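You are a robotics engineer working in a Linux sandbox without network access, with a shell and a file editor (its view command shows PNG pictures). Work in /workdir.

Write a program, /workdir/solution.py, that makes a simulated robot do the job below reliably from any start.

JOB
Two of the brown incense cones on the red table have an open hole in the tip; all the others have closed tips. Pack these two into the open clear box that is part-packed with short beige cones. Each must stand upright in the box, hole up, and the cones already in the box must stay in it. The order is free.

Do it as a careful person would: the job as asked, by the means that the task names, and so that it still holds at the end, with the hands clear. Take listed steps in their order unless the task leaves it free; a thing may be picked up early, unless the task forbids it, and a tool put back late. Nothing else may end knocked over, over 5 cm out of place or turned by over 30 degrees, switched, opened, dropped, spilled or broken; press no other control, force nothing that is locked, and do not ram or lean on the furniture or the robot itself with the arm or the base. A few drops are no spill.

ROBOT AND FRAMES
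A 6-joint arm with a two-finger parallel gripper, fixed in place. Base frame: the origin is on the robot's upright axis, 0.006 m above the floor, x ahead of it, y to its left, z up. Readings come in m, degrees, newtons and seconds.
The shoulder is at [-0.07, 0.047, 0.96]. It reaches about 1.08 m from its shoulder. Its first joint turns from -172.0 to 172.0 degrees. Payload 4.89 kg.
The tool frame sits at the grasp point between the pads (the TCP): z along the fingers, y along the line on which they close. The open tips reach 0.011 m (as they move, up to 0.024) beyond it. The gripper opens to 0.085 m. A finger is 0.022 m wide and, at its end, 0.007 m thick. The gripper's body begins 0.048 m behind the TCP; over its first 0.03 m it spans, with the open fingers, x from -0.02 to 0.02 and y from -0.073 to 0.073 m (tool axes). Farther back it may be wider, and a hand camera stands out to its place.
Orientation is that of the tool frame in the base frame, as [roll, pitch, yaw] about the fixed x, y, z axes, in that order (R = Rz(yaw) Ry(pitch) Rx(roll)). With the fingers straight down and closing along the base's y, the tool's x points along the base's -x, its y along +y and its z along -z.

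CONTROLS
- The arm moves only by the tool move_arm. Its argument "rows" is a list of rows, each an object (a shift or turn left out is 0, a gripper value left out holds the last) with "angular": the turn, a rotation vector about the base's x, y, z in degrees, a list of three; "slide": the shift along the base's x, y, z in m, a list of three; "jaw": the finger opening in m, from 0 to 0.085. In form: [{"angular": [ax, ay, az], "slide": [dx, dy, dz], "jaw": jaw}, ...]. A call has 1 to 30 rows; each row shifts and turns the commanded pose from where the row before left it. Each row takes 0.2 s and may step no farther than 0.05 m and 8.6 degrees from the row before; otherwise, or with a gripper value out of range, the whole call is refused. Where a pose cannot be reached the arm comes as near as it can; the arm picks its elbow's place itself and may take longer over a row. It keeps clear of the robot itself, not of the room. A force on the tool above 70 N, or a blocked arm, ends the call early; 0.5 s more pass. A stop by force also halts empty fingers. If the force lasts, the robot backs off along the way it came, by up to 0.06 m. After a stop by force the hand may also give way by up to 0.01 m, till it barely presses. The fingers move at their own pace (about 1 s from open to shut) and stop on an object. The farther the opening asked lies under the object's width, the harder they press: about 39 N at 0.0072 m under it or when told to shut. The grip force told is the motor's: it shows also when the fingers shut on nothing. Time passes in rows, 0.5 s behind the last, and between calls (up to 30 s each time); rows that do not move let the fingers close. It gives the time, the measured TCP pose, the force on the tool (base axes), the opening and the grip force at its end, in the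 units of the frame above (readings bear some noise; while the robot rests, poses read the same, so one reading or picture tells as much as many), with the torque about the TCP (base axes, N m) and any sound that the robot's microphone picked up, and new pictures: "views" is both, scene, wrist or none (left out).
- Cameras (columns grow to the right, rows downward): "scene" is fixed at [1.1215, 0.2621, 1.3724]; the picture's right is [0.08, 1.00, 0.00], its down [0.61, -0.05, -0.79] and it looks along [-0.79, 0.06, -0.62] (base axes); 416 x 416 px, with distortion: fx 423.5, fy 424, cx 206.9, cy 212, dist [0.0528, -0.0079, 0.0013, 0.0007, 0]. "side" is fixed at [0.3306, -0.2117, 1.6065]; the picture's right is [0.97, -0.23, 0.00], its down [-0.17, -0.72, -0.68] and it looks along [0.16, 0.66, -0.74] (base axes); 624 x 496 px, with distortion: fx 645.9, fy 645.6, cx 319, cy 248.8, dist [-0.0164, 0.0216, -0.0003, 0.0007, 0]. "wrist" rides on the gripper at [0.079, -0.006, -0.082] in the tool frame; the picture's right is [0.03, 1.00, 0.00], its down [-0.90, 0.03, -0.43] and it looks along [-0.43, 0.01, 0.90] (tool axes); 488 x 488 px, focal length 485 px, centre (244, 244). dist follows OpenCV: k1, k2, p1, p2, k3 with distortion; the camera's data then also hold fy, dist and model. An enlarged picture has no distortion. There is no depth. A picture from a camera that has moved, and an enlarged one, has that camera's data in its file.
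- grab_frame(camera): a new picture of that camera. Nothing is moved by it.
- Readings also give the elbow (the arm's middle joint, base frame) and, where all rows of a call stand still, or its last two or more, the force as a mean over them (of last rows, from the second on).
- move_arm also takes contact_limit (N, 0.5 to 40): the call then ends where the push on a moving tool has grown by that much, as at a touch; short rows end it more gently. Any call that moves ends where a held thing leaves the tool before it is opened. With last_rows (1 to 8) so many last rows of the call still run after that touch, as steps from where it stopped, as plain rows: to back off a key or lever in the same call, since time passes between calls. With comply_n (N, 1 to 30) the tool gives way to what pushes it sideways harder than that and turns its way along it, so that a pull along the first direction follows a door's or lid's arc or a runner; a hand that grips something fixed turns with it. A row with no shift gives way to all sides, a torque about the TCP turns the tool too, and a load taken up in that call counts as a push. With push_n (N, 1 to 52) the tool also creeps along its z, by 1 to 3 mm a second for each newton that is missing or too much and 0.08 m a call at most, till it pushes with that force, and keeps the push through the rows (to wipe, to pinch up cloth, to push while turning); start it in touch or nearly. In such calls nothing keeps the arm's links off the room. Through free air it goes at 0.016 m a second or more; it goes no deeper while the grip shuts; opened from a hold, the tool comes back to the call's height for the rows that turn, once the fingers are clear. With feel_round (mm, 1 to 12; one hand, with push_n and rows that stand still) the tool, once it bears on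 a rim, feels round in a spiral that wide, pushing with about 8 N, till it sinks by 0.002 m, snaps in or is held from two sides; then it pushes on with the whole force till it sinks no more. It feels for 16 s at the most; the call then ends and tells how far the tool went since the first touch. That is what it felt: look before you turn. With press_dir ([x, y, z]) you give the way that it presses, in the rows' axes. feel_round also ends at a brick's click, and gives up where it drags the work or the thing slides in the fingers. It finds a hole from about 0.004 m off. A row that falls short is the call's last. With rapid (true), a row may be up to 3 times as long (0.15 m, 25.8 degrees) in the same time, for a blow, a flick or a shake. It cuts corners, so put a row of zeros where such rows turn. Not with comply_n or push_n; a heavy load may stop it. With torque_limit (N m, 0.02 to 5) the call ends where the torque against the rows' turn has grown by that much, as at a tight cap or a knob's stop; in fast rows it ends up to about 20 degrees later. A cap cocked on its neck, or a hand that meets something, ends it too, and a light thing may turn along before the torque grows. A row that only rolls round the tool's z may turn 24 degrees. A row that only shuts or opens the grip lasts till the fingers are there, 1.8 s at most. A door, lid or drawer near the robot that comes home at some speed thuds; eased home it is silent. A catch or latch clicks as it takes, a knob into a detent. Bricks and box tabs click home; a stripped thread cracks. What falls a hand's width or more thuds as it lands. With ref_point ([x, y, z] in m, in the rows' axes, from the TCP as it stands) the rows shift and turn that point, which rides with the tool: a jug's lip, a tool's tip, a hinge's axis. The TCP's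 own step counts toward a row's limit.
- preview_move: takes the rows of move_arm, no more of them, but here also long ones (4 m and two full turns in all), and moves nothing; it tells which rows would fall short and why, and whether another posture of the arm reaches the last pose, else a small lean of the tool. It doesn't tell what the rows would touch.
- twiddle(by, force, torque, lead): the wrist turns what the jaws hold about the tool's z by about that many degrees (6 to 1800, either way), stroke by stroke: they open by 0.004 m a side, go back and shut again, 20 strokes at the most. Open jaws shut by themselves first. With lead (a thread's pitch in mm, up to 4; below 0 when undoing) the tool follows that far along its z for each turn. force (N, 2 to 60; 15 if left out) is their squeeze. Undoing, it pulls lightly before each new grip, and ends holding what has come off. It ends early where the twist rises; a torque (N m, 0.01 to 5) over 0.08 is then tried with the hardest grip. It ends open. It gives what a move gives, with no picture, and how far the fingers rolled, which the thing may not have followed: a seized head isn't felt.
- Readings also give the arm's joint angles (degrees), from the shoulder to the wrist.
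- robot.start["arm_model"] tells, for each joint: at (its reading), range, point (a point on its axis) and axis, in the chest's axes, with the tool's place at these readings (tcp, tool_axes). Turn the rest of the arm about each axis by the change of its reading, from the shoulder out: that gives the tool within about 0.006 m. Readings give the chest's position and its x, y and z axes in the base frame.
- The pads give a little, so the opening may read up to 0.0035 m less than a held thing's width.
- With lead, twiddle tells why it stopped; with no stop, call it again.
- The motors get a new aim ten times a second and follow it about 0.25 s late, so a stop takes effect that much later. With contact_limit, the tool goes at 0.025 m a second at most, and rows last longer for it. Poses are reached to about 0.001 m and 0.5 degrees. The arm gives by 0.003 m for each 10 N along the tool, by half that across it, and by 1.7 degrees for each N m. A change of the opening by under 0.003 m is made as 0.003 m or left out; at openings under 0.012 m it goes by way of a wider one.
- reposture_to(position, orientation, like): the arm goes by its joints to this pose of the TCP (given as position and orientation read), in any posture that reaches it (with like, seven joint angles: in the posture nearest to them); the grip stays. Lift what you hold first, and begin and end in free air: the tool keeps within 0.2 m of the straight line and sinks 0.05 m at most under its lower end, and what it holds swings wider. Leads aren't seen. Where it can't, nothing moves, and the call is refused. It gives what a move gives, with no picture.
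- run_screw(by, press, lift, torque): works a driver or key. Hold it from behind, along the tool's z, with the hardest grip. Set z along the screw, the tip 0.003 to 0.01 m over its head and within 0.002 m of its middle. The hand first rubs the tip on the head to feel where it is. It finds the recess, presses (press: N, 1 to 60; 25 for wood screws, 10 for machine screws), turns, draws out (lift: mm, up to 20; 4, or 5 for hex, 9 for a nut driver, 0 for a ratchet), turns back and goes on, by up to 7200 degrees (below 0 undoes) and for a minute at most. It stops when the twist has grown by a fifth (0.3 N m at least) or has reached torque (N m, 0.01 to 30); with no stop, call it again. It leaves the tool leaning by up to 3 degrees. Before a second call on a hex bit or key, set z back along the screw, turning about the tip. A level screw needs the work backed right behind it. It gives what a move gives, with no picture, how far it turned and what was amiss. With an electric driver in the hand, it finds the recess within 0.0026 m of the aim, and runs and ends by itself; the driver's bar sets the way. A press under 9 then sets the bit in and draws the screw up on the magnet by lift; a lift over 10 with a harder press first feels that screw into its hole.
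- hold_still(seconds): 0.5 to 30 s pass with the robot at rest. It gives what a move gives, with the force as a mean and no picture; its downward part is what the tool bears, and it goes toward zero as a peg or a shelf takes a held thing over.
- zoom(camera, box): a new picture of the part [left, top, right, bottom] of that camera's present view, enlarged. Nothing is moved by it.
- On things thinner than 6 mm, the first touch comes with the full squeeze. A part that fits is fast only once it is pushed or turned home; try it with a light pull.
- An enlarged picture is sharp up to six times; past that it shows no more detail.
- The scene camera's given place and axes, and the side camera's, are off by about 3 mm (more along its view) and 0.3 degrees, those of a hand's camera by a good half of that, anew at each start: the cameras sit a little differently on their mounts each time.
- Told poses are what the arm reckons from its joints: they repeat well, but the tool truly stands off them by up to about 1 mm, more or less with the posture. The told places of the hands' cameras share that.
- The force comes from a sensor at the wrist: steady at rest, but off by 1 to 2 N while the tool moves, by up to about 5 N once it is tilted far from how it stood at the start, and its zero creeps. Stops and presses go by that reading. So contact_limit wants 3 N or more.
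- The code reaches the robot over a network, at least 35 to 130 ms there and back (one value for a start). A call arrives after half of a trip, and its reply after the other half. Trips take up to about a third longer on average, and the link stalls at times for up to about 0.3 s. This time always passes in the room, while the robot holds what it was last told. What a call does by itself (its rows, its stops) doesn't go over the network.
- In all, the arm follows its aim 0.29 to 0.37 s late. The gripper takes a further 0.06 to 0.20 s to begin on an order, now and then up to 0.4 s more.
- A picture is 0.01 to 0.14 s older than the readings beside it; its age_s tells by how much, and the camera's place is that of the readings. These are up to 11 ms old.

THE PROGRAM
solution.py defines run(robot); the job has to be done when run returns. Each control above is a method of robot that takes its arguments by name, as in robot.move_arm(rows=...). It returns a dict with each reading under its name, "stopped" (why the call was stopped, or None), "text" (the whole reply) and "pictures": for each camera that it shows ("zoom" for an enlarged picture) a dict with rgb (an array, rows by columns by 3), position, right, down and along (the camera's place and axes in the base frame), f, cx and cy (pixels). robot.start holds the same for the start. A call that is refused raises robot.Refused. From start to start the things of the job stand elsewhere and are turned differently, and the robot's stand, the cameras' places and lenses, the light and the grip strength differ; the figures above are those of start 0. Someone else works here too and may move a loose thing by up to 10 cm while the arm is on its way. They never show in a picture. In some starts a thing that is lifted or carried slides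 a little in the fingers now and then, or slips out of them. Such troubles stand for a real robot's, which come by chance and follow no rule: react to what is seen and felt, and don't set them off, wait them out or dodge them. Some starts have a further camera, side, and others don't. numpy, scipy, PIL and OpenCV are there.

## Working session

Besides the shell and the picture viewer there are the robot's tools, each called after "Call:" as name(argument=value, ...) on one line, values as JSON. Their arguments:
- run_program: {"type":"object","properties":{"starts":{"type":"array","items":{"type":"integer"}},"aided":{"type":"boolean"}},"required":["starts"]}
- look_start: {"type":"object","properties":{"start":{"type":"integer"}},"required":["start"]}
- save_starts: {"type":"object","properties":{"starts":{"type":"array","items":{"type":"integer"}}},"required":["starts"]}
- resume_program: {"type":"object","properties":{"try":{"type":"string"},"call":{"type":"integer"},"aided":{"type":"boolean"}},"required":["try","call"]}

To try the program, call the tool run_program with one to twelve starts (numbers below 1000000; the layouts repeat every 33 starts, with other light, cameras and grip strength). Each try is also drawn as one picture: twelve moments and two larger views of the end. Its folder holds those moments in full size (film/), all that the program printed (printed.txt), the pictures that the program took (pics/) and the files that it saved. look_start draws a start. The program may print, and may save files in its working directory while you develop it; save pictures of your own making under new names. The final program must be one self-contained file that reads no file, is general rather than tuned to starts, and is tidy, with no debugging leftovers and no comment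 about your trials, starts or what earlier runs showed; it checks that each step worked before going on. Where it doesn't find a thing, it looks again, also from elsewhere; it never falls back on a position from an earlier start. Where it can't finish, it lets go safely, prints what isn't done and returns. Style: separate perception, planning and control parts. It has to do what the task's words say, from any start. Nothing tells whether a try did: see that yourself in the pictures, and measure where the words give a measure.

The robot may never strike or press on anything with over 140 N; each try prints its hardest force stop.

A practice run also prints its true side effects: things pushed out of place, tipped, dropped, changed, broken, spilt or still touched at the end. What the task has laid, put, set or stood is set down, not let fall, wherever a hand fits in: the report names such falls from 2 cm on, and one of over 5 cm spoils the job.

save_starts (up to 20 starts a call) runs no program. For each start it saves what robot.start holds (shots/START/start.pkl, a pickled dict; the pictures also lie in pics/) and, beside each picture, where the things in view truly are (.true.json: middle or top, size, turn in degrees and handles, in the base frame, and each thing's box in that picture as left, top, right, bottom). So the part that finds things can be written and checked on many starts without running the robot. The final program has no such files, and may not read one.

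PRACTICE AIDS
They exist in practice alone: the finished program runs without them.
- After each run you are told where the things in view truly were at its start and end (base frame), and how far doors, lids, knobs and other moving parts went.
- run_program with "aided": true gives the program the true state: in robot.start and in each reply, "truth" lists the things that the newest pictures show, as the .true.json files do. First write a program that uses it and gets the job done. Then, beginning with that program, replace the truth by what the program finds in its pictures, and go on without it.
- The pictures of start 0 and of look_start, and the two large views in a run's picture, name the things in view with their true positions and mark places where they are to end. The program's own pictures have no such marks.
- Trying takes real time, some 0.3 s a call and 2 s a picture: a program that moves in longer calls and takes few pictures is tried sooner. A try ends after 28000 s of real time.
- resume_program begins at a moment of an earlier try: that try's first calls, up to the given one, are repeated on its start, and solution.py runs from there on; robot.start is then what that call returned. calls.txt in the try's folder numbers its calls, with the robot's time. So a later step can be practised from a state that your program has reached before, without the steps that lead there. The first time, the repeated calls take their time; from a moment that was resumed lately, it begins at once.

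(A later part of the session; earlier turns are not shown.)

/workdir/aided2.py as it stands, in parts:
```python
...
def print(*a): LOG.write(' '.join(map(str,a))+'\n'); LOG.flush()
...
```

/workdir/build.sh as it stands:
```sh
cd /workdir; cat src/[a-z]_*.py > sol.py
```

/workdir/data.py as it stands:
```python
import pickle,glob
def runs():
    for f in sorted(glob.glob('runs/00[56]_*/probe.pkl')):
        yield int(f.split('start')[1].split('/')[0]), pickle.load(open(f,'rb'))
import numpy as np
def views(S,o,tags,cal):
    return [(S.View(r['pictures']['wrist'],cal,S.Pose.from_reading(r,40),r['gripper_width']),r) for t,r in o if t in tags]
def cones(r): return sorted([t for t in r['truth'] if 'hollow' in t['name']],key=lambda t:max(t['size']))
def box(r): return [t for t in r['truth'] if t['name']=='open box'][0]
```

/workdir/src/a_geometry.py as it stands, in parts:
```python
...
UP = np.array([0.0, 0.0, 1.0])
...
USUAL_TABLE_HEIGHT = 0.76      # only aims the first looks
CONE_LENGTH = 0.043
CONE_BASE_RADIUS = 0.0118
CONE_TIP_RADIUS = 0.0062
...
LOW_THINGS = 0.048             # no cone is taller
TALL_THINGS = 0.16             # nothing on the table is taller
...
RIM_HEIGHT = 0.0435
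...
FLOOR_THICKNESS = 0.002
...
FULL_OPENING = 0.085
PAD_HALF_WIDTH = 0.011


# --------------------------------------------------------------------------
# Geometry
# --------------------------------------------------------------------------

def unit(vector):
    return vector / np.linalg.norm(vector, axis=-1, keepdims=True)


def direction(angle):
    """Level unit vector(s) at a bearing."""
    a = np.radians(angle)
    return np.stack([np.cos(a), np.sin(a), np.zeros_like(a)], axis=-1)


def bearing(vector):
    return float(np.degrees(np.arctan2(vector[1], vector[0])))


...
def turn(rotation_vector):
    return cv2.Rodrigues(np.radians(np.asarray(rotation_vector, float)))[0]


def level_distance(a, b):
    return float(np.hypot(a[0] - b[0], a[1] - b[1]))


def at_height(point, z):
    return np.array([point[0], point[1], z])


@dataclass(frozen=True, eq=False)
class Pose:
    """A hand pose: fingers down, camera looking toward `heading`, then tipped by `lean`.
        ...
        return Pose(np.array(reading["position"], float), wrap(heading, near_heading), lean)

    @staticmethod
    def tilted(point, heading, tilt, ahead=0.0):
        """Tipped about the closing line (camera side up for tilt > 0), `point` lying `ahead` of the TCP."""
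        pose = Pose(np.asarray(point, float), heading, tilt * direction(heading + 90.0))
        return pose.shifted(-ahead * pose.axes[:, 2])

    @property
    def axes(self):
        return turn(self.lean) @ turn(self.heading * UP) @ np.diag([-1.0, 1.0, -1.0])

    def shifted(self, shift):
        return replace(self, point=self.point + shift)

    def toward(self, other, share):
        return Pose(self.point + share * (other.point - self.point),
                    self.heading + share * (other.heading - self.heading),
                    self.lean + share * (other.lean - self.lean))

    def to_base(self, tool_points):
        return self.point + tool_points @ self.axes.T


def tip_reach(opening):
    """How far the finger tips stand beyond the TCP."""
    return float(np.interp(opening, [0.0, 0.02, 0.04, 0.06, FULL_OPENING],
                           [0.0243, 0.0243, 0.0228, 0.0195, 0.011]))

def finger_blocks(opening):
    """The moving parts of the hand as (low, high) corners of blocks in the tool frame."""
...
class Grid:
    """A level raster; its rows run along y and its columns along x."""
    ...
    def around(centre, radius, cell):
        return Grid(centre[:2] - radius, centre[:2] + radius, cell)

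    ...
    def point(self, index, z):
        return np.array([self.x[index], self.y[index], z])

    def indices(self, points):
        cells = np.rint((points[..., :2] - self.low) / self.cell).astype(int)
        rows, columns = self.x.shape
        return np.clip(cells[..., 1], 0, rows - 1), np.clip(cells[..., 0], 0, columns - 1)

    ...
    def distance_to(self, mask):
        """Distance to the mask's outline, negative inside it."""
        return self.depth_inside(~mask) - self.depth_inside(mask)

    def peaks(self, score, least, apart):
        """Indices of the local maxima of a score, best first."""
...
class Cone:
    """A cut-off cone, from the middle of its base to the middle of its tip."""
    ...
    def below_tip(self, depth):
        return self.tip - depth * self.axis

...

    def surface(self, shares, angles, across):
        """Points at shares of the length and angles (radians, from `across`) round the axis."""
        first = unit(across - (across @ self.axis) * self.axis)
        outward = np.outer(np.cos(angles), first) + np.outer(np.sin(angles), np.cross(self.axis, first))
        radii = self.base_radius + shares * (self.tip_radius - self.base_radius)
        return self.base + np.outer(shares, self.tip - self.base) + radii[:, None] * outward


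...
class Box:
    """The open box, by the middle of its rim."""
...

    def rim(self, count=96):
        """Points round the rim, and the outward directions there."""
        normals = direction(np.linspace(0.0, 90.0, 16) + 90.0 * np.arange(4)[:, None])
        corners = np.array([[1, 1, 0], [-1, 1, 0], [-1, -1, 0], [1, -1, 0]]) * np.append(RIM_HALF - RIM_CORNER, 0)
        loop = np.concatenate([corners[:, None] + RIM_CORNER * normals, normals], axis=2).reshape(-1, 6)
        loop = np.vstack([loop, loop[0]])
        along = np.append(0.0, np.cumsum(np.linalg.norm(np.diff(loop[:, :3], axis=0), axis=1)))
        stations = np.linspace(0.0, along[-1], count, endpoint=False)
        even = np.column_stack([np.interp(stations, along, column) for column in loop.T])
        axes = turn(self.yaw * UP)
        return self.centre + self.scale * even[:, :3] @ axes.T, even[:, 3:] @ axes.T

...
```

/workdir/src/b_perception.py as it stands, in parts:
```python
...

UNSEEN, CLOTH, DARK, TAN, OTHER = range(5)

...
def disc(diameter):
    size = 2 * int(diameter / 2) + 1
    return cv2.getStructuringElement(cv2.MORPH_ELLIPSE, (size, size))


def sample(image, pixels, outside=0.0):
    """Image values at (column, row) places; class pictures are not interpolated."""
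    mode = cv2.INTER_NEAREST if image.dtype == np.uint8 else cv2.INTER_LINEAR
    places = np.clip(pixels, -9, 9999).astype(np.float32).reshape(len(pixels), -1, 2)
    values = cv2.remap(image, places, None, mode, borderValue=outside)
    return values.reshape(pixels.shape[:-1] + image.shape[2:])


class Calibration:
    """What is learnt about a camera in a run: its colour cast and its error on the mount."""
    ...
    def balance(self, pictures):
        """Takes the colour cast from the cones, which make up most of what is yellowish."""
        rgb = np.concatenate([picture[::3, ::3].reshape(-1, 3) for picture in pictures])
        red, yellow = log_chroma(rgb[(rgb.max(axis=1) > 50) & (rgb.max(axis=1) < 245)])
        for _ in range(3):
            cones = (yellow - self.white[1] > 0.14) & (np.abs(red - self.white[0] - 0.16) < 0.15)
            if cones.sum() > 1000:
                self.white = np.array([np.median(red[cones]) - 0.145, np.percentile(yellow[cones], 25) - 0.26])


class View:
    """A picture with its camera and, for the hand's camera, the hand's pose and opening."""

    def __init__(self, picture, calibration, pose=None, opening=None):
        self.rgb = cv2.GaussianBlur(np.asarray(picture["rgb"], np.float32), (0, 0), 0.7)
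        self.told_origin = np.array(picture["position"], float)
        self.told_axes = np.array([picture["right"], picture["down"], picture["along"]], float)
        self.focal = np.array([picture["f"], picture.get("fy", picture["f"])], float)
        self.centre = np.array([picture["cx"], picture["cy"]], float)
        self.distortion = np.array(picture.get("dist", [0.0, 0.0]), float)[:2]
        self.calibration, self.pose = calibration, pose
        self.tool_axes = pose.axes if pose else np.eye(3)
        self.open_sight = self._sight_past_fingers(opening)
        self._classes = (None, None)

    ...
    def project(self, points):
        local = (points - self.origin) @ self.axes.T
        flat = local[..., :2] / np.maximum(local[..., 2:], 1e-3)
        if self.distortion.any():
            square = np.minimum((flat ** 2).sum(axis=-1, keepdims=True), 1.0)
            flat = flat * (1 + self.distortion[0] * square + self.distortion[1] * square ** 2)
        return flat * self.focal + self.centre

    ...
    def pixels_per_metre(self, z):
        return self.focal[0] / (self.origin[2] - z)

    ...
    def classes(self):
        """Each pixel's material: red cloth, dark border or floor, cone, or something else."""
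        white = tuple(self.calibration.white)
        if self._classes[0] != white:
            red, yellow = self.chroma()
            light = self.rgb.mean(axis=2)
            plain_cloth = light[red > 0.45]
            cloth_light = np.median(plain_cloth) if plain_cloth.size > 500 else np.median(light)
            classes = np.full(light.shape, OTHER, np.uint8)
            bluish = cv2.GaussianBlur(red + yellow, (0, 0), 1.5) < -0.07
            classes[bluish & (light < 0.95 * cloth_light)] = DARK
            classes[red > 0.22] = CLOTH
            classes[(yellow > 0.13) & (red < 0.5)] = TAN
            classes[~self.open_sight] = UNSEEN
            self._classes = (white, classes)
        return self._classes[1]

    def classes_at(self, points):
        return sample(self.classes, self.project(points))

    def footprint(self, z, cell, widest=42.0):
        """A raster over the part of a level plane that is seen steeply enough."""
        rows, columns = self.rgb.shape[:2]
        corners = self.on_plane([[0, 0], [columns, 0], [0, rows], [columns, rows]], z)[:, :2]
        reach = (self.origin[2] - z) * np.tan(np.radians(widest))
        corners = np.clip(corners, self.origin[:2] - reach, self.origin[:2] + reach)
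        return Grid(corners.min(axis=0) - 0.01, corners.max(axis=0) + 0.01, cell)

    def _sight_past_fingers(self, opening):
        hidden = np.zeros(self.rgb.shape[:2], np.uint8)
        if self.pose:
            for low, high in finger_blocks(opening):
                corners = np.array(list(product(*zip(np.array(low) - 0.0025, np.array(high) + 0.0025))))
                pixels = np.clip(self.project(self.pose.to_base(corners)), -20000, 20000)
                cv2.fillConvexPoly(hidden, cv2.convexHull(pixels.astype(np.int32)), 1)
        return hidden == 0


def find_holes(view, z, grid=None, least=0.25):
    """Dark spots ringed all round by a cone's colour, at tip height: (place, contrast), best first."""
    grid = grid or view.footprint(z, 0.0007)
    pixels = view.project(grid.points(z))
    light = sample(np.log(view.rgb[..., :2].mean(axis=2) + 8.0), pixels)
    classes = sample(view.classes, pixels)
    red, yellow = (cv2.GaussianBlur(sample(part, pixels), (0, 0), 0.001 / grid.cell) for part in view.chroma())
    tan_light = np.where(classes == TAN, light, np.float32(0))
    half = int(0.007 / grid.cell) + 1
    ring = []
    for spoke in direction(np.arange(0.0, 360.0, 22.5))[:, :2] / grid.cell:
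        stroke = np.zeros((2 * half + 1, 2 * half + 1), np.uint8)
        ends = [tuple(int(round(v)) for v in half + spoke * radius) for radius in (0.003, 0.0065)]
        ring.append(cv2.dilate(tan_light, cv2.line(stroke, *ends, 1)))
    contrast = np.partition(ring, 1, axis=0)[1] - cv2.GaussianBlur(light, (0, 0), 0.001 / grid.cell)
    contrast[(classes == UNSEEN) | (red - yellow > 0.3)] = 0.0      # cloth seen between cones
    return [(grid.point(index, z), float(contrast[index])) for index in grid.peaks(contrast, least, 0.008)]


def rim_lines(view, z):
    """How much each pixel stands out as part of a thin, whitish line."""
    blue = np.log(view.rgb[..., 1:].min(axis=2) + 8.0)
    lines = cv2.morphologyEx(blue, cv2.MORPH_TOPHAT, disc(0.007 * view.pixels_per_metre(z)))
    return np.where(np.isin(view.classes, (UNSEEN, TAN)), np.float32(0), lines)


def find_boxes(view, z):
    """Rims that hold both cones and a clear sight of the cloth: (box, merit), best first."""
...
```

View /workdir/my/g.png

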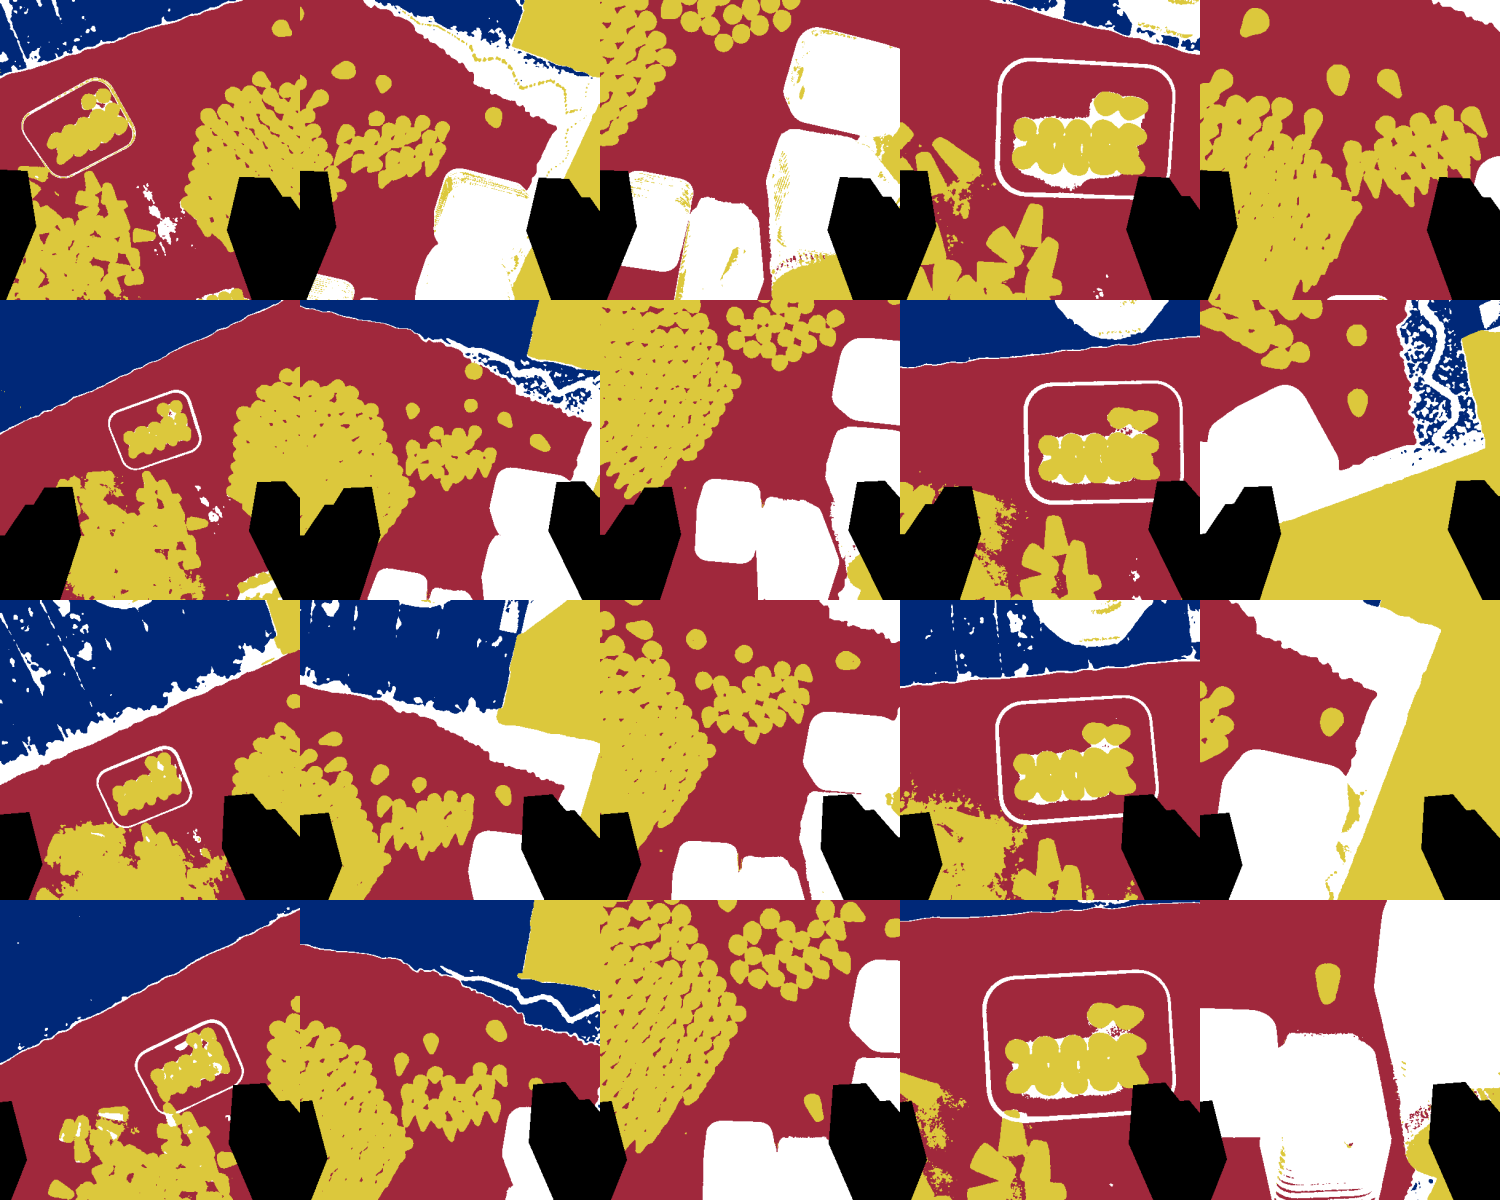

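```bash
cd /workdir; df -h . | tail -1; python3 - <<'E'
s=open('src/b_perception.py').read()
s=s.replace("UNSEEN, CLOTH, DARK, TAN, OTHER = range(5)","UNSEEN, CLOTH, NAVY, TAN, GREY, PALE = range(6)")
s=s.replace("25) - 0.26])","25) - 0.205])")
s=s.replace('''            classes = np.full(light.shape, OTHER, np.uint8)
            bluish = cv2.GaussianBlur(red + yellow, (0, 0), 1.5) < -0.07
            classes[bluish & (light < 0.95 * cloth_light)] = DARK
''','''            classes = np.where(light < 1.1 * cloth_light, GREY, PALE).astype(np.uint8)
            bluish = cv2.GaussianBlur(np.minimum(red, 0) + yellow, (0, 0), 1.5) < -0.05
            classes[bluish & (light < 0.95 * cloth_light)] = NAVY
''')
s=s.replace("red cloth, dark border or floor, cone, or something else.","red cloth, navy border or floor, tan cone, or something grey or pale.")
s=s.replace('''the hand's pose and opening."""

    def __init__(self, picture, calibration, pose=None, opening=None):''','''the hand's pose, opening and load."""

    def __init__(self, picture, calibration, pose=None, opening=None, load=None):''')
s=s.replace("self._sight_past_fingers(opening)","self._sight_past_hand(opening, load)")
a=s.index("    def _sight_past_fingers"); b=s.index("def find_holes")
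s=s[:a]+'''    def _sight_past_hand(self, opening, load):
        hidden = np.zeros(self.rgb.shape[:2], np.uint8)
        solids = [load.swollen(0.005).rings()] if load else []
        for low, high in finger_blocks(opening) if self.pose else []:
            corners = np.array(list(product(*zip(np.array(low) - 0.0025, np.array(high) + 0.0025))))
            solids.append(self.pose.to_base(corners))
        for solid in solids:
            pixels = np.clip(self.project(solid), -20000, 20000)
            cv2.fillConvexPoly(hidden, cv2.convexHull(pixels.astype(np.int32)), 1)
        return hidden == 0


'''+s[b:]
a=s.index("def rim_lines"); boxpart=s[a:]; s=s[:a]
s+='''def cone_outline(view, cone, count=48):
    """Even stations round a cone's silhouette: their weights on `cone.rings()`, and outward normals."""
    pixels = view.project(cone.rings())
    corners = cv2.convexHull(pixels.astype(np.float32), returnPoints=False)[:, 0]
    following = np.roll(corners, -1)
    sides = pixels[following] - pixels[corners]
    lengths = np.linalg.norm(sides, axis=1)
    ends = np.cumsum(lengths)
    stations = (np.arange(count) + 0.5) * ends[-1] / count
    side = np.searchsorted(ends, stations)
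    rest = (ends[side] - stations) / lengths[side]
    weights = np.zeros((count, len(pixels)))
    weights[np.arange(count), corners[side]] = rest
    weights[np.arange(count), following[side]] = 1.0 - rest
    normals = unit(sides[side, ::-1] * [1.0, -1.0])
    outward = np.sign(((weights @ pixels - pixels.mean(axis=0)) * normals).sum(axis=1))
    return weights, normals * outward[:, None]


def cone_likeness(view, cone):
    """From 0 to 1: how well a silhouette is filled with a cone's colour and stands out round about."""
    shares = []
    for shape in (cone.swollen(-0.002), cone.swollen(0.005)):
        classes = view.classes_at(cone_outline(view, shape)[0] @ shape.rings())
        shares.append(np.sum(classes == TAN) / max(np.sum(classes != UNSEEN), 12))
    return float(shares[0] * (1.0 - shares[1]))


def find_hollow_cones(view, table_height, grid=None):
    """Standing cones with a hole in the tip, as one picture tells them: (cone, merit), best first."""
    found = []
    for tip, contrast in find_holes(view, table_height + CONE_LENGTH, grid, least=0.35):
        cone = Cone(at_height(tip, table_height), tip)
        found.append((cone, min(contrast, 1.3) * cone_likeness(view, cone)))
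    return sorted((item for item in found if item[1] > 0.22), key=lambda item: -item[1])


def trace_cone(view, cone, reach):
    """Finds the edge of the cone's colour across each station of its outline."""
    weights, normals = cone_outline(view, cone)
    scale = view.focal[0] / ((cone.middle - view.origin) @ view.axes[2])
    pitch, window = 0.0002, 8
    steps = int(reach / pitch) + window
    offsets = (np.arange(-steps, steps) + 0.5) * pitch * scale
    stations = view.project(weights @ cone.rings())
    strips = stations[:, None] + offsets[:, None] * normals[:, None]
    tan = sample((view.classes == TAN).astype(np.float32), strips)
    other = sample((~np.isin(view.classes, (TAN, UNSEEN))).astype(np.float32), strips)
    inside, outside = (np.lib.stride_tricks.sliding_window_view(part, window, axis=1).mean(axis=2)
                       for part in (tan, other))
    strength = inside[:, :-window] + outside[:, window:]
    shifts = offsets[window - 1:-window] + 0.5 * pitch * scale
    best = np.argmax(strength - 0.02 * np.abs(shifts) / (reach * scale), axis=1)
    clear = strength.max(axis=1) > 1.6
    edges = stations + shifts[best, None] * normals
    return weights[clear], edges[clear], normals[clear] / scale


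def fit_cone(views, cone, expectation, holes=(), reaches=(0.005, 0.003, 0.002)):
    """Fits a cone to its silhouettes and to sightings (view, pixel) of its hole.

    `expectation` gives a cone's departures from what is known, in standard deviations.
    Returns the cone and the share of its outline that the pictures bear out.
    """
    def shaped(millimetres):
        values = millimetres / 1000.0
        return Cone(values[:3], values[3:6], values[6], values[7])

    def misses(trial, traces):
        rings = trial.rings()
        return np.concatenate([((view.project(weights @ rings) - edges) * normals).sum(axis=1)
                               for view, (weights, edges, normals) in zip(views, traces)])

    def residuals(millimetres, traces):
        trial = shaped(millimetres)
        off_hole = [(view.project(trial.tip) - pixel) / view.pixels_per_metre(trial.tip[2]) / 0.001
                    for view, pixel in holes]
        return np.concatenate([np.tanh(misses(trial, traces) / 0.002) * 2.0, expectation(trial), *off_hole])

    for reach in reaches:
        traces = [trace_cone(view, cone, reach) for view in views]
        start = 1000.0 * np.r_[cone.base, cone.tip, cone.base_radius, cone.tip_radius]
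        change = least_squares(lambda step: residuals(start + step, traces), np.zeros(8), max_nfev=25).x
        cone = shaped(start + change)
    return cone, float(np.sum(np.abs(misses(cone, traces)) < 0.0012) / (48 * len(views)))


def usual_shape(cone):
    return np.array([(cone.base_radius - CONE_BASE_RADIUS) / 0.0007, (cone.tip_radius - CONE_TIP_RADIUS) / 0.0007,
                     (cone.length - CONE_LENGTH) / 0.005])


def same_shape(cone, known):
    return np.array([cone.base_radius - known.base_radius, cone.tip_radius - known.tip_radius,
                     cone.length - known.length]) / 0.0003


def sight_hole(view, cone, within):
    """The pixel of the hole near a cone's tip, or None."""
    for place, _ in find_holes(view, cone.tip[2], Grid.around(cone.tip, within + 0.01, 0.0005), least=0.3):
        if level_distance(place, cone.tip) < within:
            return view.project(place)
    return None


def measure_standing_cone(views, guess):
    """The cone, if several views agree on a hole at the tip of a standing cone there; else None."""
    def standing(cone):
        return np.r_[usual_shape(cone), (cone.tip - cone.base)[:2] / 0.0015, (cone.base[2] - guess.base[2]) / 0.001]

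    sightings = [(view, sight_hole(view, guess, 0.006)) for view in views]
    holes = [(view, pixel) for view, pixel in sightings if pixel is not None]
    if len(holes) < max(2, len(views) - 1):
        return None
    cone, _ = fit_cone(views, guess, standing, holes)
    off_hole = np.median([np.linalg.norm(view.project(cone.tip) - pixel) / view.pixels_per_metre(cone.tip[2])
                          for view, pixel in holes])
    return cone if off_hole < 0.0025 and abs(cone.length - CONE_LENGTH) < 0.009 and cone.slant < 15.0 else None


def confirm_cone(view, known):
    """The known cone, shifted to where a close view shows it; None if it is not there."""
    def unmoved(cone):
        shift = cone.middle - known.middle
        return np.r_[same_shape(cone, known), shift / [0.002, 0.002, 0.0002], (cone.axis - known.axis) / 0.01]

    cone, support = fit_cone([view], known, unmoved, reaches=(0.004, 0.002))
    core = cone.swollen(-0.003)
    classes = view.classes_at(cone_outline(view, core)[0] @ core.rings())
    filled = np.sum(classes == TAN) > 0.7 * np.sum(classes != UNSEEN)
    return (cone if support > 0.3 else known) if filled and support > 0.1 else None


def measure_held_cone(view, known, pinch):
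    """The held cone, which may have slid or swung about the point where the pads pinch it."""
    depth = (known.tip - pinch) @ known.axis

    def pinched(cone):
        slide = (cone.below_tip(depth) - known.below_tip(depth)) @ view.tool_axes
        return np.r_[same_shape(cone, known), slide / [0.001, 0.0005, 0.001], (cone.axis - known.axis) / 0.06]

    cone, support = fit_cone([view], known, pinched, reaches=(0.007, 0.004, 0.002))
    return cone if support > 0.15 else known


def tan_footprint(views, grid, z):
    """Where something tan may stand: seen as such, and in no view as open ground."""
    classes = np.array([view.classes_at(grid.points(z)) for view in views])
    covered = (classes == TAN).any(axis=0) & ~np.isin(classes, (CLOTH, NAVY, GREY)).any(axis=0)
    return cv2.morphologyEx(covered.astype(np.uint8), cv2.MORPH_OPEN, disc(0.005 / grid.cell)) > 0


def lying_cone(middle, toward_tip, table_height):
    half = CONE_LENGTH / 2 * direction(toward_tip)
    return Cone(at_height(middle - half, table_height + CONE_BASE_RADIUS),
                at_height(middle + half, table_height + CONE_TIP_RADIUS))


def find_lying_cones(view, room):
    """Cone shapes that lie where the table was bare before: (cone, merit), best first."""
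    z = room.height + 0.009
    grid = view.footprint(z, 0.0015, widest=35.0)
    points = grid.points(z)
    tan = ((view.classes_at(points) == TAN) & room.on_table(points)).astype(np.float32)
    newly_tan = tan * room.once_bare[room.grid.indices(points)]
    pattern = Grid.around(np.zeros(2), 24.01 * grid.cell, grid.cell)
    angles, scores = np.arange(0.0, 360.0, 10.0), []
    for angle in angles:
        along, across, _ = np.moveaxis(pattern.points(0.0) @ turn(angle * UP), 2, 0)
        radius = np.interp(along, [-CONE_LENGTH / 2, CONE_LENGTH / 2], [CONE_BASE_RADIUS, CONE_TIP_RADIUS])
        beyond = np.maximum(np.abs(along) - CONE_LENGTH / 2, np.abs(across) - radius)
        inside, ring = (np.float32(part / part.sum()) for part in (beyond < 0, (beyond > 0.001) & (beyond < 0.005)))
        newness = np.minimum(cv2.filter2D(newly_tan, -1, inside) / 0.45, 1.0)
        scores.append((cv2.filter2D(tan, -1, inside) - 0.6 * cv2.filter2D(tan, -1, ring)) * newness)
    score, best_angle = np.max(scores, axis=0), angles[np.argmax(scores, axis=0)]
    return [(lying_cone(grid.point(index, z), best_angle[index], room.height), float(score[index]))
            for index in grid.peaks(score, 0.55, 0.015)]


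def measure_lying_cone(views, guess, table_height):
    """The lying cone, tried both ways round, if it has a hollow cone's blunt shape; else None."""
    def lying(cone):
        lift = np.array([cone.base[2] - cone.base_radius, cone.tip[2] - cone.tip_radius]) - table_height
        return np.r_[usual_shape(cone), lift / [0.002, 0.004]]

    turned = lying_cone(guess.middle, bearing(-guess.axis), table_height)
    cone, support = max((fit_cone(views, start, lying, reaches=(0.006, 0.005, 0.003, 0.002))
                         for start in (guess, turned)), key=lambda fit: fit[1] - 0.02 * np.abs(usual_shape(fit[0])).sum())
    blunt = cone.tip_radius > 0.75 * CONE_TIP_RADIUS and cone.base_radius > 0.88 * CONE_BASE_RADIUS
    return cone if support > 0.3 and blunt and abs(cone.length - CONE_LENGTH) < 0.008 else None


'''+boxpart+'''

def trace_rim(view, lines, box, reach):
    """Finds the middle of the bright line across each station of the rim."""
    points, outward = box.rim()
    offsets = np.arange(-reach, reach + 1e-6, 0.0002)
    strips = view.project(points[:, None] + offsets[:, None] * outward[:, None])
    profiles = sample(lines, strips)
    crest = offsets[np.argmax(ndimage.gaussian_filter1d(profiles, 5.0, axis=1), axis=1)]
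    near = np.abs(offsets - crest[:, None]) < 0.0035
    height = (profiles * near).max(axis=1, keepdims=True)
    weights = np.clip(profiles - 0.4 * height, 0.0, 0.3 * height) * near + 1e-9
    middles = (weights[..., None] * strips).sum(axis=1) / weights.sum(axis=1, keepdims=True)
    clear = (height[:, 0] > 0.15) & ~(near & np.isin(sample(view.classes, strips), (UNSEEN, TAN))).any(axis=1)
    tangents = view.project(points + 0.001 * np.cross(UP, outward)) - view.project(points)
    depths = (points - view.origin) @ view.axes[2]
    normals = unit(tangents[:, ::-1] * [1.0, -1.0]) * depths[:, None] / view.focal[0]
    return clear, middles[clear], normals[clear]


def fit_box(views, box, calibrate=False):
    """Fits the box's place and turn to its rim; returns it with the share of the rim borne out in each view.

    With `calibrate`, views from several sides also settle its height and size and the camera's mount.
    """
    calibration = views[0].calibration
    lines = [rim_lines(view, box.centre[2]) for view in views]
    spreads = np.array([0.001] * 2 + [1.0, 0.001, 0.01] + [0.0025] * 3 + [0.2] * 3)

    def adopt(change, start, mount):
        step = np.pad(change, (0, len(spreads) - len(change))) * spreads
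        calibration.mount = mount + step[5:]
        return Box(start.centre + step[[0, 1, 3]], start.yaw + step[2], start.scale + step[4])

    def misses(trial, traces):
        points = trial.rim()[0]
        return [((view.project(points[clear]) - middles) * normals).sum(axis=1)
                for view, (clear, middles, normals) in zip(views, traces)]

    def residuals(change, start, mount, traces):
        off_rim = np.concatenate(misses(adopt(change, start, mount), traces))
        return np.r_[np.arcsinh(off_rim / 0.0007) * 0.7, calibration.mount / spreads[5:], 0.02 * change]

    for reach in (0.012, 0.008, 0.005, 0.005):
        traces = [trace_rim(view, line, box, reach) for view, line in zip(views, lines)]
        before = (box, calibration.mount)
        change = least_squares(residuals, np.zeros(11 if calibrate else 3), args=(*before, traces), max_nfev=20).x
        box = adopt(change, *before)
    return box, np.array([np.sum(np.abs(part) < 0.001) / 96 for part in misses(box, traces)])


class Room:
    """What all the pictures so far tell about the table: its cloth, its edges and the tall things on it."""

    LAYERS = np.arange(0.02, TALL_THINGS, 0.01)

    def __init__(self, fixed_views):
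        self.fixed_views, self.views = fixed_views, []
        self.rebuild(USUAL_TABLE_HEIGHT)

    def rebuild(self, table_height):
        self.height = table_height
        wide = Grid.around(np.zeros(2), 1.2, 0.01)
        cloth = wide.points(table_height)[self._largest(self._fixed_classes(wide, CLOTH))]
        if len(cloth) < 50:
            raise Unfinished("no red table is in sight")
        self.grid = Grid(np.maximum(cloth.min(axis=0) - 0.3, -1.2), np.minimum(cloth.max(axis=0) + 0.3, 1.2), 0.004)
        self.cells = self.grid.points(table_height)
        self.cloth_from_afar = self._fixed_classes(self.grid, CLOTH)
        self.watched = self._fixed_classes(self.grid, CLOTH, NAVY, TAN, GREY, PALE)
        self.seen, self.well_seen, self.cloth, self.navy, self.clear = (np.zeros_like(self.watched) for _ in range(5))
        self.carved, self.suspect = (np.zeros((len(self.LAYERS),) + self.seen.shape, bool) for _ in range(2))
        for view in self.views:
            self._enter(view)
        self._find_edges()

    def add(self, view):
        self.views.append(view)
        self._enter(view)
        self._find_edges()

    @property
    def once_bare(self):
        return self.cloth | self.navy

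    def behind_front(self, points):
        return points @ direction(self.facing) - self.front

    def within_ends(self, points):
        """Distance inward from the table's ends as far as seen; a wall may stand at either."""
        across = points @ direction(self.facing + 90.0)
        return np.minimum(self.ends[1] - across, across - self.ends[0])

    def on_table(self, points):
        return (self.behind_front(points) > -0.005) & (self.within_ends(points) > 0.0)

    def tall_things(self):
        """Height above the table of the stacks and tins: what looks like them and no view sees through."""
        solid = np.zeros_like(self.carved)
        for layer in range(len(self.LAYERS)):
            solid[layer] = ~self.carved[layer] & (self.suspect[layer] | solid[max(layer - 1, 0)])
        footed = solid[2] & (self.behind_front(self.cells) > 0.02) & self.on_table(self.cells)
        footed = cv2.morphologyEx(footed.astype(np.uint8), cv2.MORPH_OPEN, disc(0.024 / self.grid.cell)) > 0
        solid &= self.grid.distance_to(footed) < 0.035
        return (solid * (self.LAYERS + 0.01)[:, None, None]).max(axis=0)

    def _fixed_classes(self, grid, *wanted):
        return np.any([np.isin(view.classes_at(grid.points(self.height)), wanted) for view in self.fixed_views], axis=0)

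    @staticmethod
    def _largest(mask):
        """The mask's largest patch, without specks and bridging narrow gaps."""
        mask = ndimage.binary_opening(mask)
        labels, _ = ndimage.label(ndimage.binary_dilation(mask, iterations=4))
        return mask & (labels == np.argmax(np.bincount(labels[mask], minlength=1)))

    def _enter(self, view):
        outline = view.footprint(self.height, 0.02, widest=55.0).points(0.0).reshape(-1, 3)
        rows, columns = self.grid.indices(np.vstack([outline, view.origin]))
        window = np.s_[rows.min():rows.max() + 1, columns.min():columns.max() + 1]
        cells = self.cells[window]
        ground = view.classes_at(cells)
        steep = unit(view.origin - cells)[..., 2] > np.cos(np.radians(33.0))
        self.seen[window] |= ground != UNSEEN
        self.cloth[window] |= ground == CLOTH
        self.navy[window] |= ndimage.binary_opening(ground == NAVY)
        whole = (ground != UNSEEN) & (view.classes_at(cells + CONE_LENGTH * UP) != UNSEEN)
        self.well_seen[window] |= steep & ndimage.binary_erosion(whole, iterations=3)
        self.clear[window] = np.where(steep & (ground != UNSEEN), ground == CLOTH, self.clear[window])

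        scale = view.pixels_per_metre(self.height)
        bulky = np.isin(view.classes, (GREY, PALE)).astype(np.uint8)
        bulky = cv2.morphologyEx(bulky, cv2.MORPH_CLOSE, disc(0.003 * scale))
        bulky = cv2.morphologyEx(bulky | (view.classes == UNSEEN), cv2.MORPH_OPEN, disc(0.012 * scale)) > 0
        coarse = np.select([view.classes == UNSEEN, bulky, view.classes == TAN], [UNSEEN, PALE, TAN], CLOTH)
        for layer, rise in enumerate(self.LAYERS):
            met = sample(coarse.astype(np.uint8), view.project(cells + rise * UP))
            self.suspect[layer][window] |= met == PALE
            self.carved[layer][window] |= (met == CLOTH) | ((met == TAN) & (rise > LOW_THINGS))

    def _find_edges(self):
        cloth = self._largest(self.cloth | (self.cloth_from_afar & ~self.seen))
        points = self.cells[cloth]
        distances = np.hypot(points[:, 0], points[:, 1])
        near = points[distances < distances.min() + 0.2]
        self.hub = near.mean(axis=0)
        facings = bearing(points[np.argmin(distances)]) + np.arange(-30.0, 30.0, 0.5)
        fronts = np.percentile(near @ direction(facings).T, 0.5, axis=0)
        best = np.argmin(direction(facings) @ self.hub - fronts)
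        self.facing, self.front = float(facings[best]), float(fronts[best])
        border = self.navy & (self.grid.distance_to(cloth) < 0.07) & (self.behind_front(self.cells) > 0.02)
        across = np.sort(self.cells[cloth | border] @ direction(self.facing + 90.0))
        self.ends = across[10], across[-11]


'''
open('src/b_perception.py','w').write(s)
g=open('src/a_geometry.py').read()
a=g.index("    def surface(self, shares"); b=g.index("@dataclass(frozen=True, eq=False)\nclass Box")
g=g[:a]+'''    def shifted(self, shift):
        return replace(self, base=self.base + shift, tip=self.tip + shift)

    def swollen(self, by):
        return replace(self, base_radius=self.base_radius + by, tip_radius=self.tip_radius + by)

    def rings(self):
        """Points round the base, then as many round the tip."""
        axis = self.axis
        skew = np.array([0.48, 0.36, -0.8])       # along neither a standing nor a lying cone
        first = unit(skew - (skew @ axis) * axis)
        outward = direction(np.arange(0.0, 360.0, 15.0))[:, :2] @ np.array([first, np.cross(axis, first)])
        return np.vstack([self.base + self.base_radius * outward, self.tip + self.tip_radius * outward])


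'''+g[b:]
g=g.replace('''PAD_HALF_WIDTH = 0.011

''','''PAD_HALF_WIDTH = 0.011


class Setback(Exception):
    """A step went wrong in a way that another attempt may mend."""


class Dropped(Setback):
    """The cone has left the fingers."""


class Unfinished(Exception):
    """The job cannot be completed."""

''')
g=g.replace('''    def rim(self, count=96):''','''    @property
    def table_height(self):
        return float(self.centre[2] - self.scale * RIM_HEIGHT)

    @property
    def floor_height(self):
        return self.table_height + FLOOR_THICKNESS

    def rim(self, count=96):''')
open('src/a_geometry.py','w').write(g)
E
sh build.sh; cat > t.py <<'E'
import sol as S, numpy as np, cv2, time
from data import *; from grid import grid
np.set_printoptions(suppress=True,precision=1,linewidth=200)
ims=[]
for s,o in runs():
    st=pickle.load(open(f'shots/{s}/start.pkl','rb'))
    cal=S.Calibration(); V=views(S,o,('survey',),cal); cal.balance([v.rgb for v,r in V[:2]])
    room=S.Room([S.View(st['pictures']['scene'],S.Calibration())]); e0=(room.facing,room.front*100,room.ends[1]*100)
    good=[];bad=[]
    for v,r in V:
        room.add(v)
        for c,m in S.find_hollow_cones(v,.76):
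            d=[S.level_distance(c.tip,t['centre']) for t in cones(r)]
            (good if min(d)<.015 else bad).append((int(np.argmin(d)),round(m,2)))
    B=views(S,o,('box',),cal); t0=time.time()
    b,sup=S.fit_box([V[0][0]]+[v for v,r in B],S.find_boxes(V[0][0],.76+.0435)[0][0],True); T=box(B[0][1])
    print(s,np.array(e0),np.array((room.facing,room.front*100,room.ends[1]*100)),[max([c for k,c in good if k==j]+[0]) for j in (0,1)],'BAD',sorted([c for k,c in bad])[::-1][:3],'box',(S.at_height(b.centre,b.floor_height)-T['top'])*1e3,round(b.yaw-T['yaw'],1),round(b.scale,3),sup*100,round(time.time()-t0,1))
    H=views(S,o,('high','hover'),cal)
    room.rebuild(b.table_height)
    for v,r in H:
        if r['position'][2]>.93: room.add(v)
    if s in (0,2,4,7,12,18):
        im=np.zeros(room.seen.shape+(3,),'u1'); im[room.navy]=(120,40,0); im[room.cloth]=(60,40,160); h=room.tall_things(); im[h>0]=cv2.applyColorMap((h/.16*255).astype('u1'),cv2.COLORMAP_VIRIDIS)[h>0]
        im[abs(room.within_ends(room.cells))<.002]=255; im[abs(room.behind_front(room.cells))<.002]=255
        for t in cones(r): i,j=room.grid.indices(np.array(t['centre'])); cv2.circle(im,(int(j),int(i)),3,(0,255,0),1)
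        i,j=room.grid.indices(np.array([[0.05,0.25],[.9,1.1]])); ims.append(cv2.resize(im[i[0]:i[1],j[0]:j[1]][::-1],(420,420),interpolation=0))
grid(ims,3,'my/g.png')
E
python3 t.py
```

```text
/dev/vda        252G  2.0G   80G   3% /
0 [41.  53.7 31.8] [41.1 53.2 38.1] [0.79, 1.3] BAD [] box [-1.5  0.8 -1.2] -0.2 0.999 [90.6 90.6 91.7] 0.4
2 [38.3 54.8 36. ] [37.2 55.2 41.3] [0.98, 1.3] BAD [] box [-1.1  1.3 -1.4] -0.3 0.992 [91.7 92.7 93.8] 0.5
5 [46.2 57.7 34. ] [46.3 58.9 34.6] [0.78, 1.3] BAD [0.42] box [-0.7  0.7 -1.6] -0.1 0.992 [97.9 72.9 92.7] 0.4
1 [37.4 55.2 39.7] [37.3 55.  44.5] [0.87, 0.88] BAD [0.3] box [ 0.4 -1.1 -3.3] 0.1 0.994 [94.8 75.  91.7] 0.5
10 [50.3 60.8 37.9] [49.6 61.2 38.8] [1.19, 0.71] BAD [0.22] box [ 0.3 -0.8 -0.3] -0.5 0.996 [92.7 75.  93.8] 0.4
12 [42.  54.7 36.4] [42.4 55.1 40.4] [0.7, 1.3] BAD [] box [-0.6 -0.9 -1.5] -0.6 0.992 [93.8 91.7 72.9] 0.5
18 [44.9 54.7 37. ] [45.2 53.6 40.7] [1.11, 0.52] BAD [0.22] box [ 2.1  4.2 -0.5] -0.2 0.999 [100.   91.7  91.7] 0.5
20 [48.3 54.5 39.7] [49.  54.6 38.8] [0.78, 1.27] BAD [0.31, 0.28, 0.24] box [ 1.  -1.1 -0.7] -0.3 0.995 [95.8 71.9 90.6] 0.4
25 [39.  59.1 39.4] [41.5 59.5 37.3] [0.73, 0.81] BAD [] box [-1.  -0.1  0.8] 0.0 0.994 [86.5 89.6 92.7] 0.5
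4 [43.7 59.9 43.4] [43.6 60.1 43.8] [0.81, 1.3] BAD [0.22] box [ 0.3  0.1 -2. ] -0.5 0.996 [100.   91.7  93.8] 0.4
7 [46.6 58.4 40.3] [46.6 58.4 40.4] [1.22, 0.47] BAD [] box [0.5 1.  1.8] -0.2 0.995 [91.7 87.5 68.8] 0.4
8 [39.3 52.8 39.3] [39.4 52.6 44. ] [0.79, 0.94] BAD [] box [-2.8  2.4  0.5] 0.0 0.993 [97.9 90.6 92.7] 0.5
9 [49.2 60.9 33.3] [49.2 61.  37. ] [1.22, 1.3] BAD [0.24] box [ 0.2  0.  -0.2] -0.3 0.996 [92.7 90.6 89.6] 0.5
```

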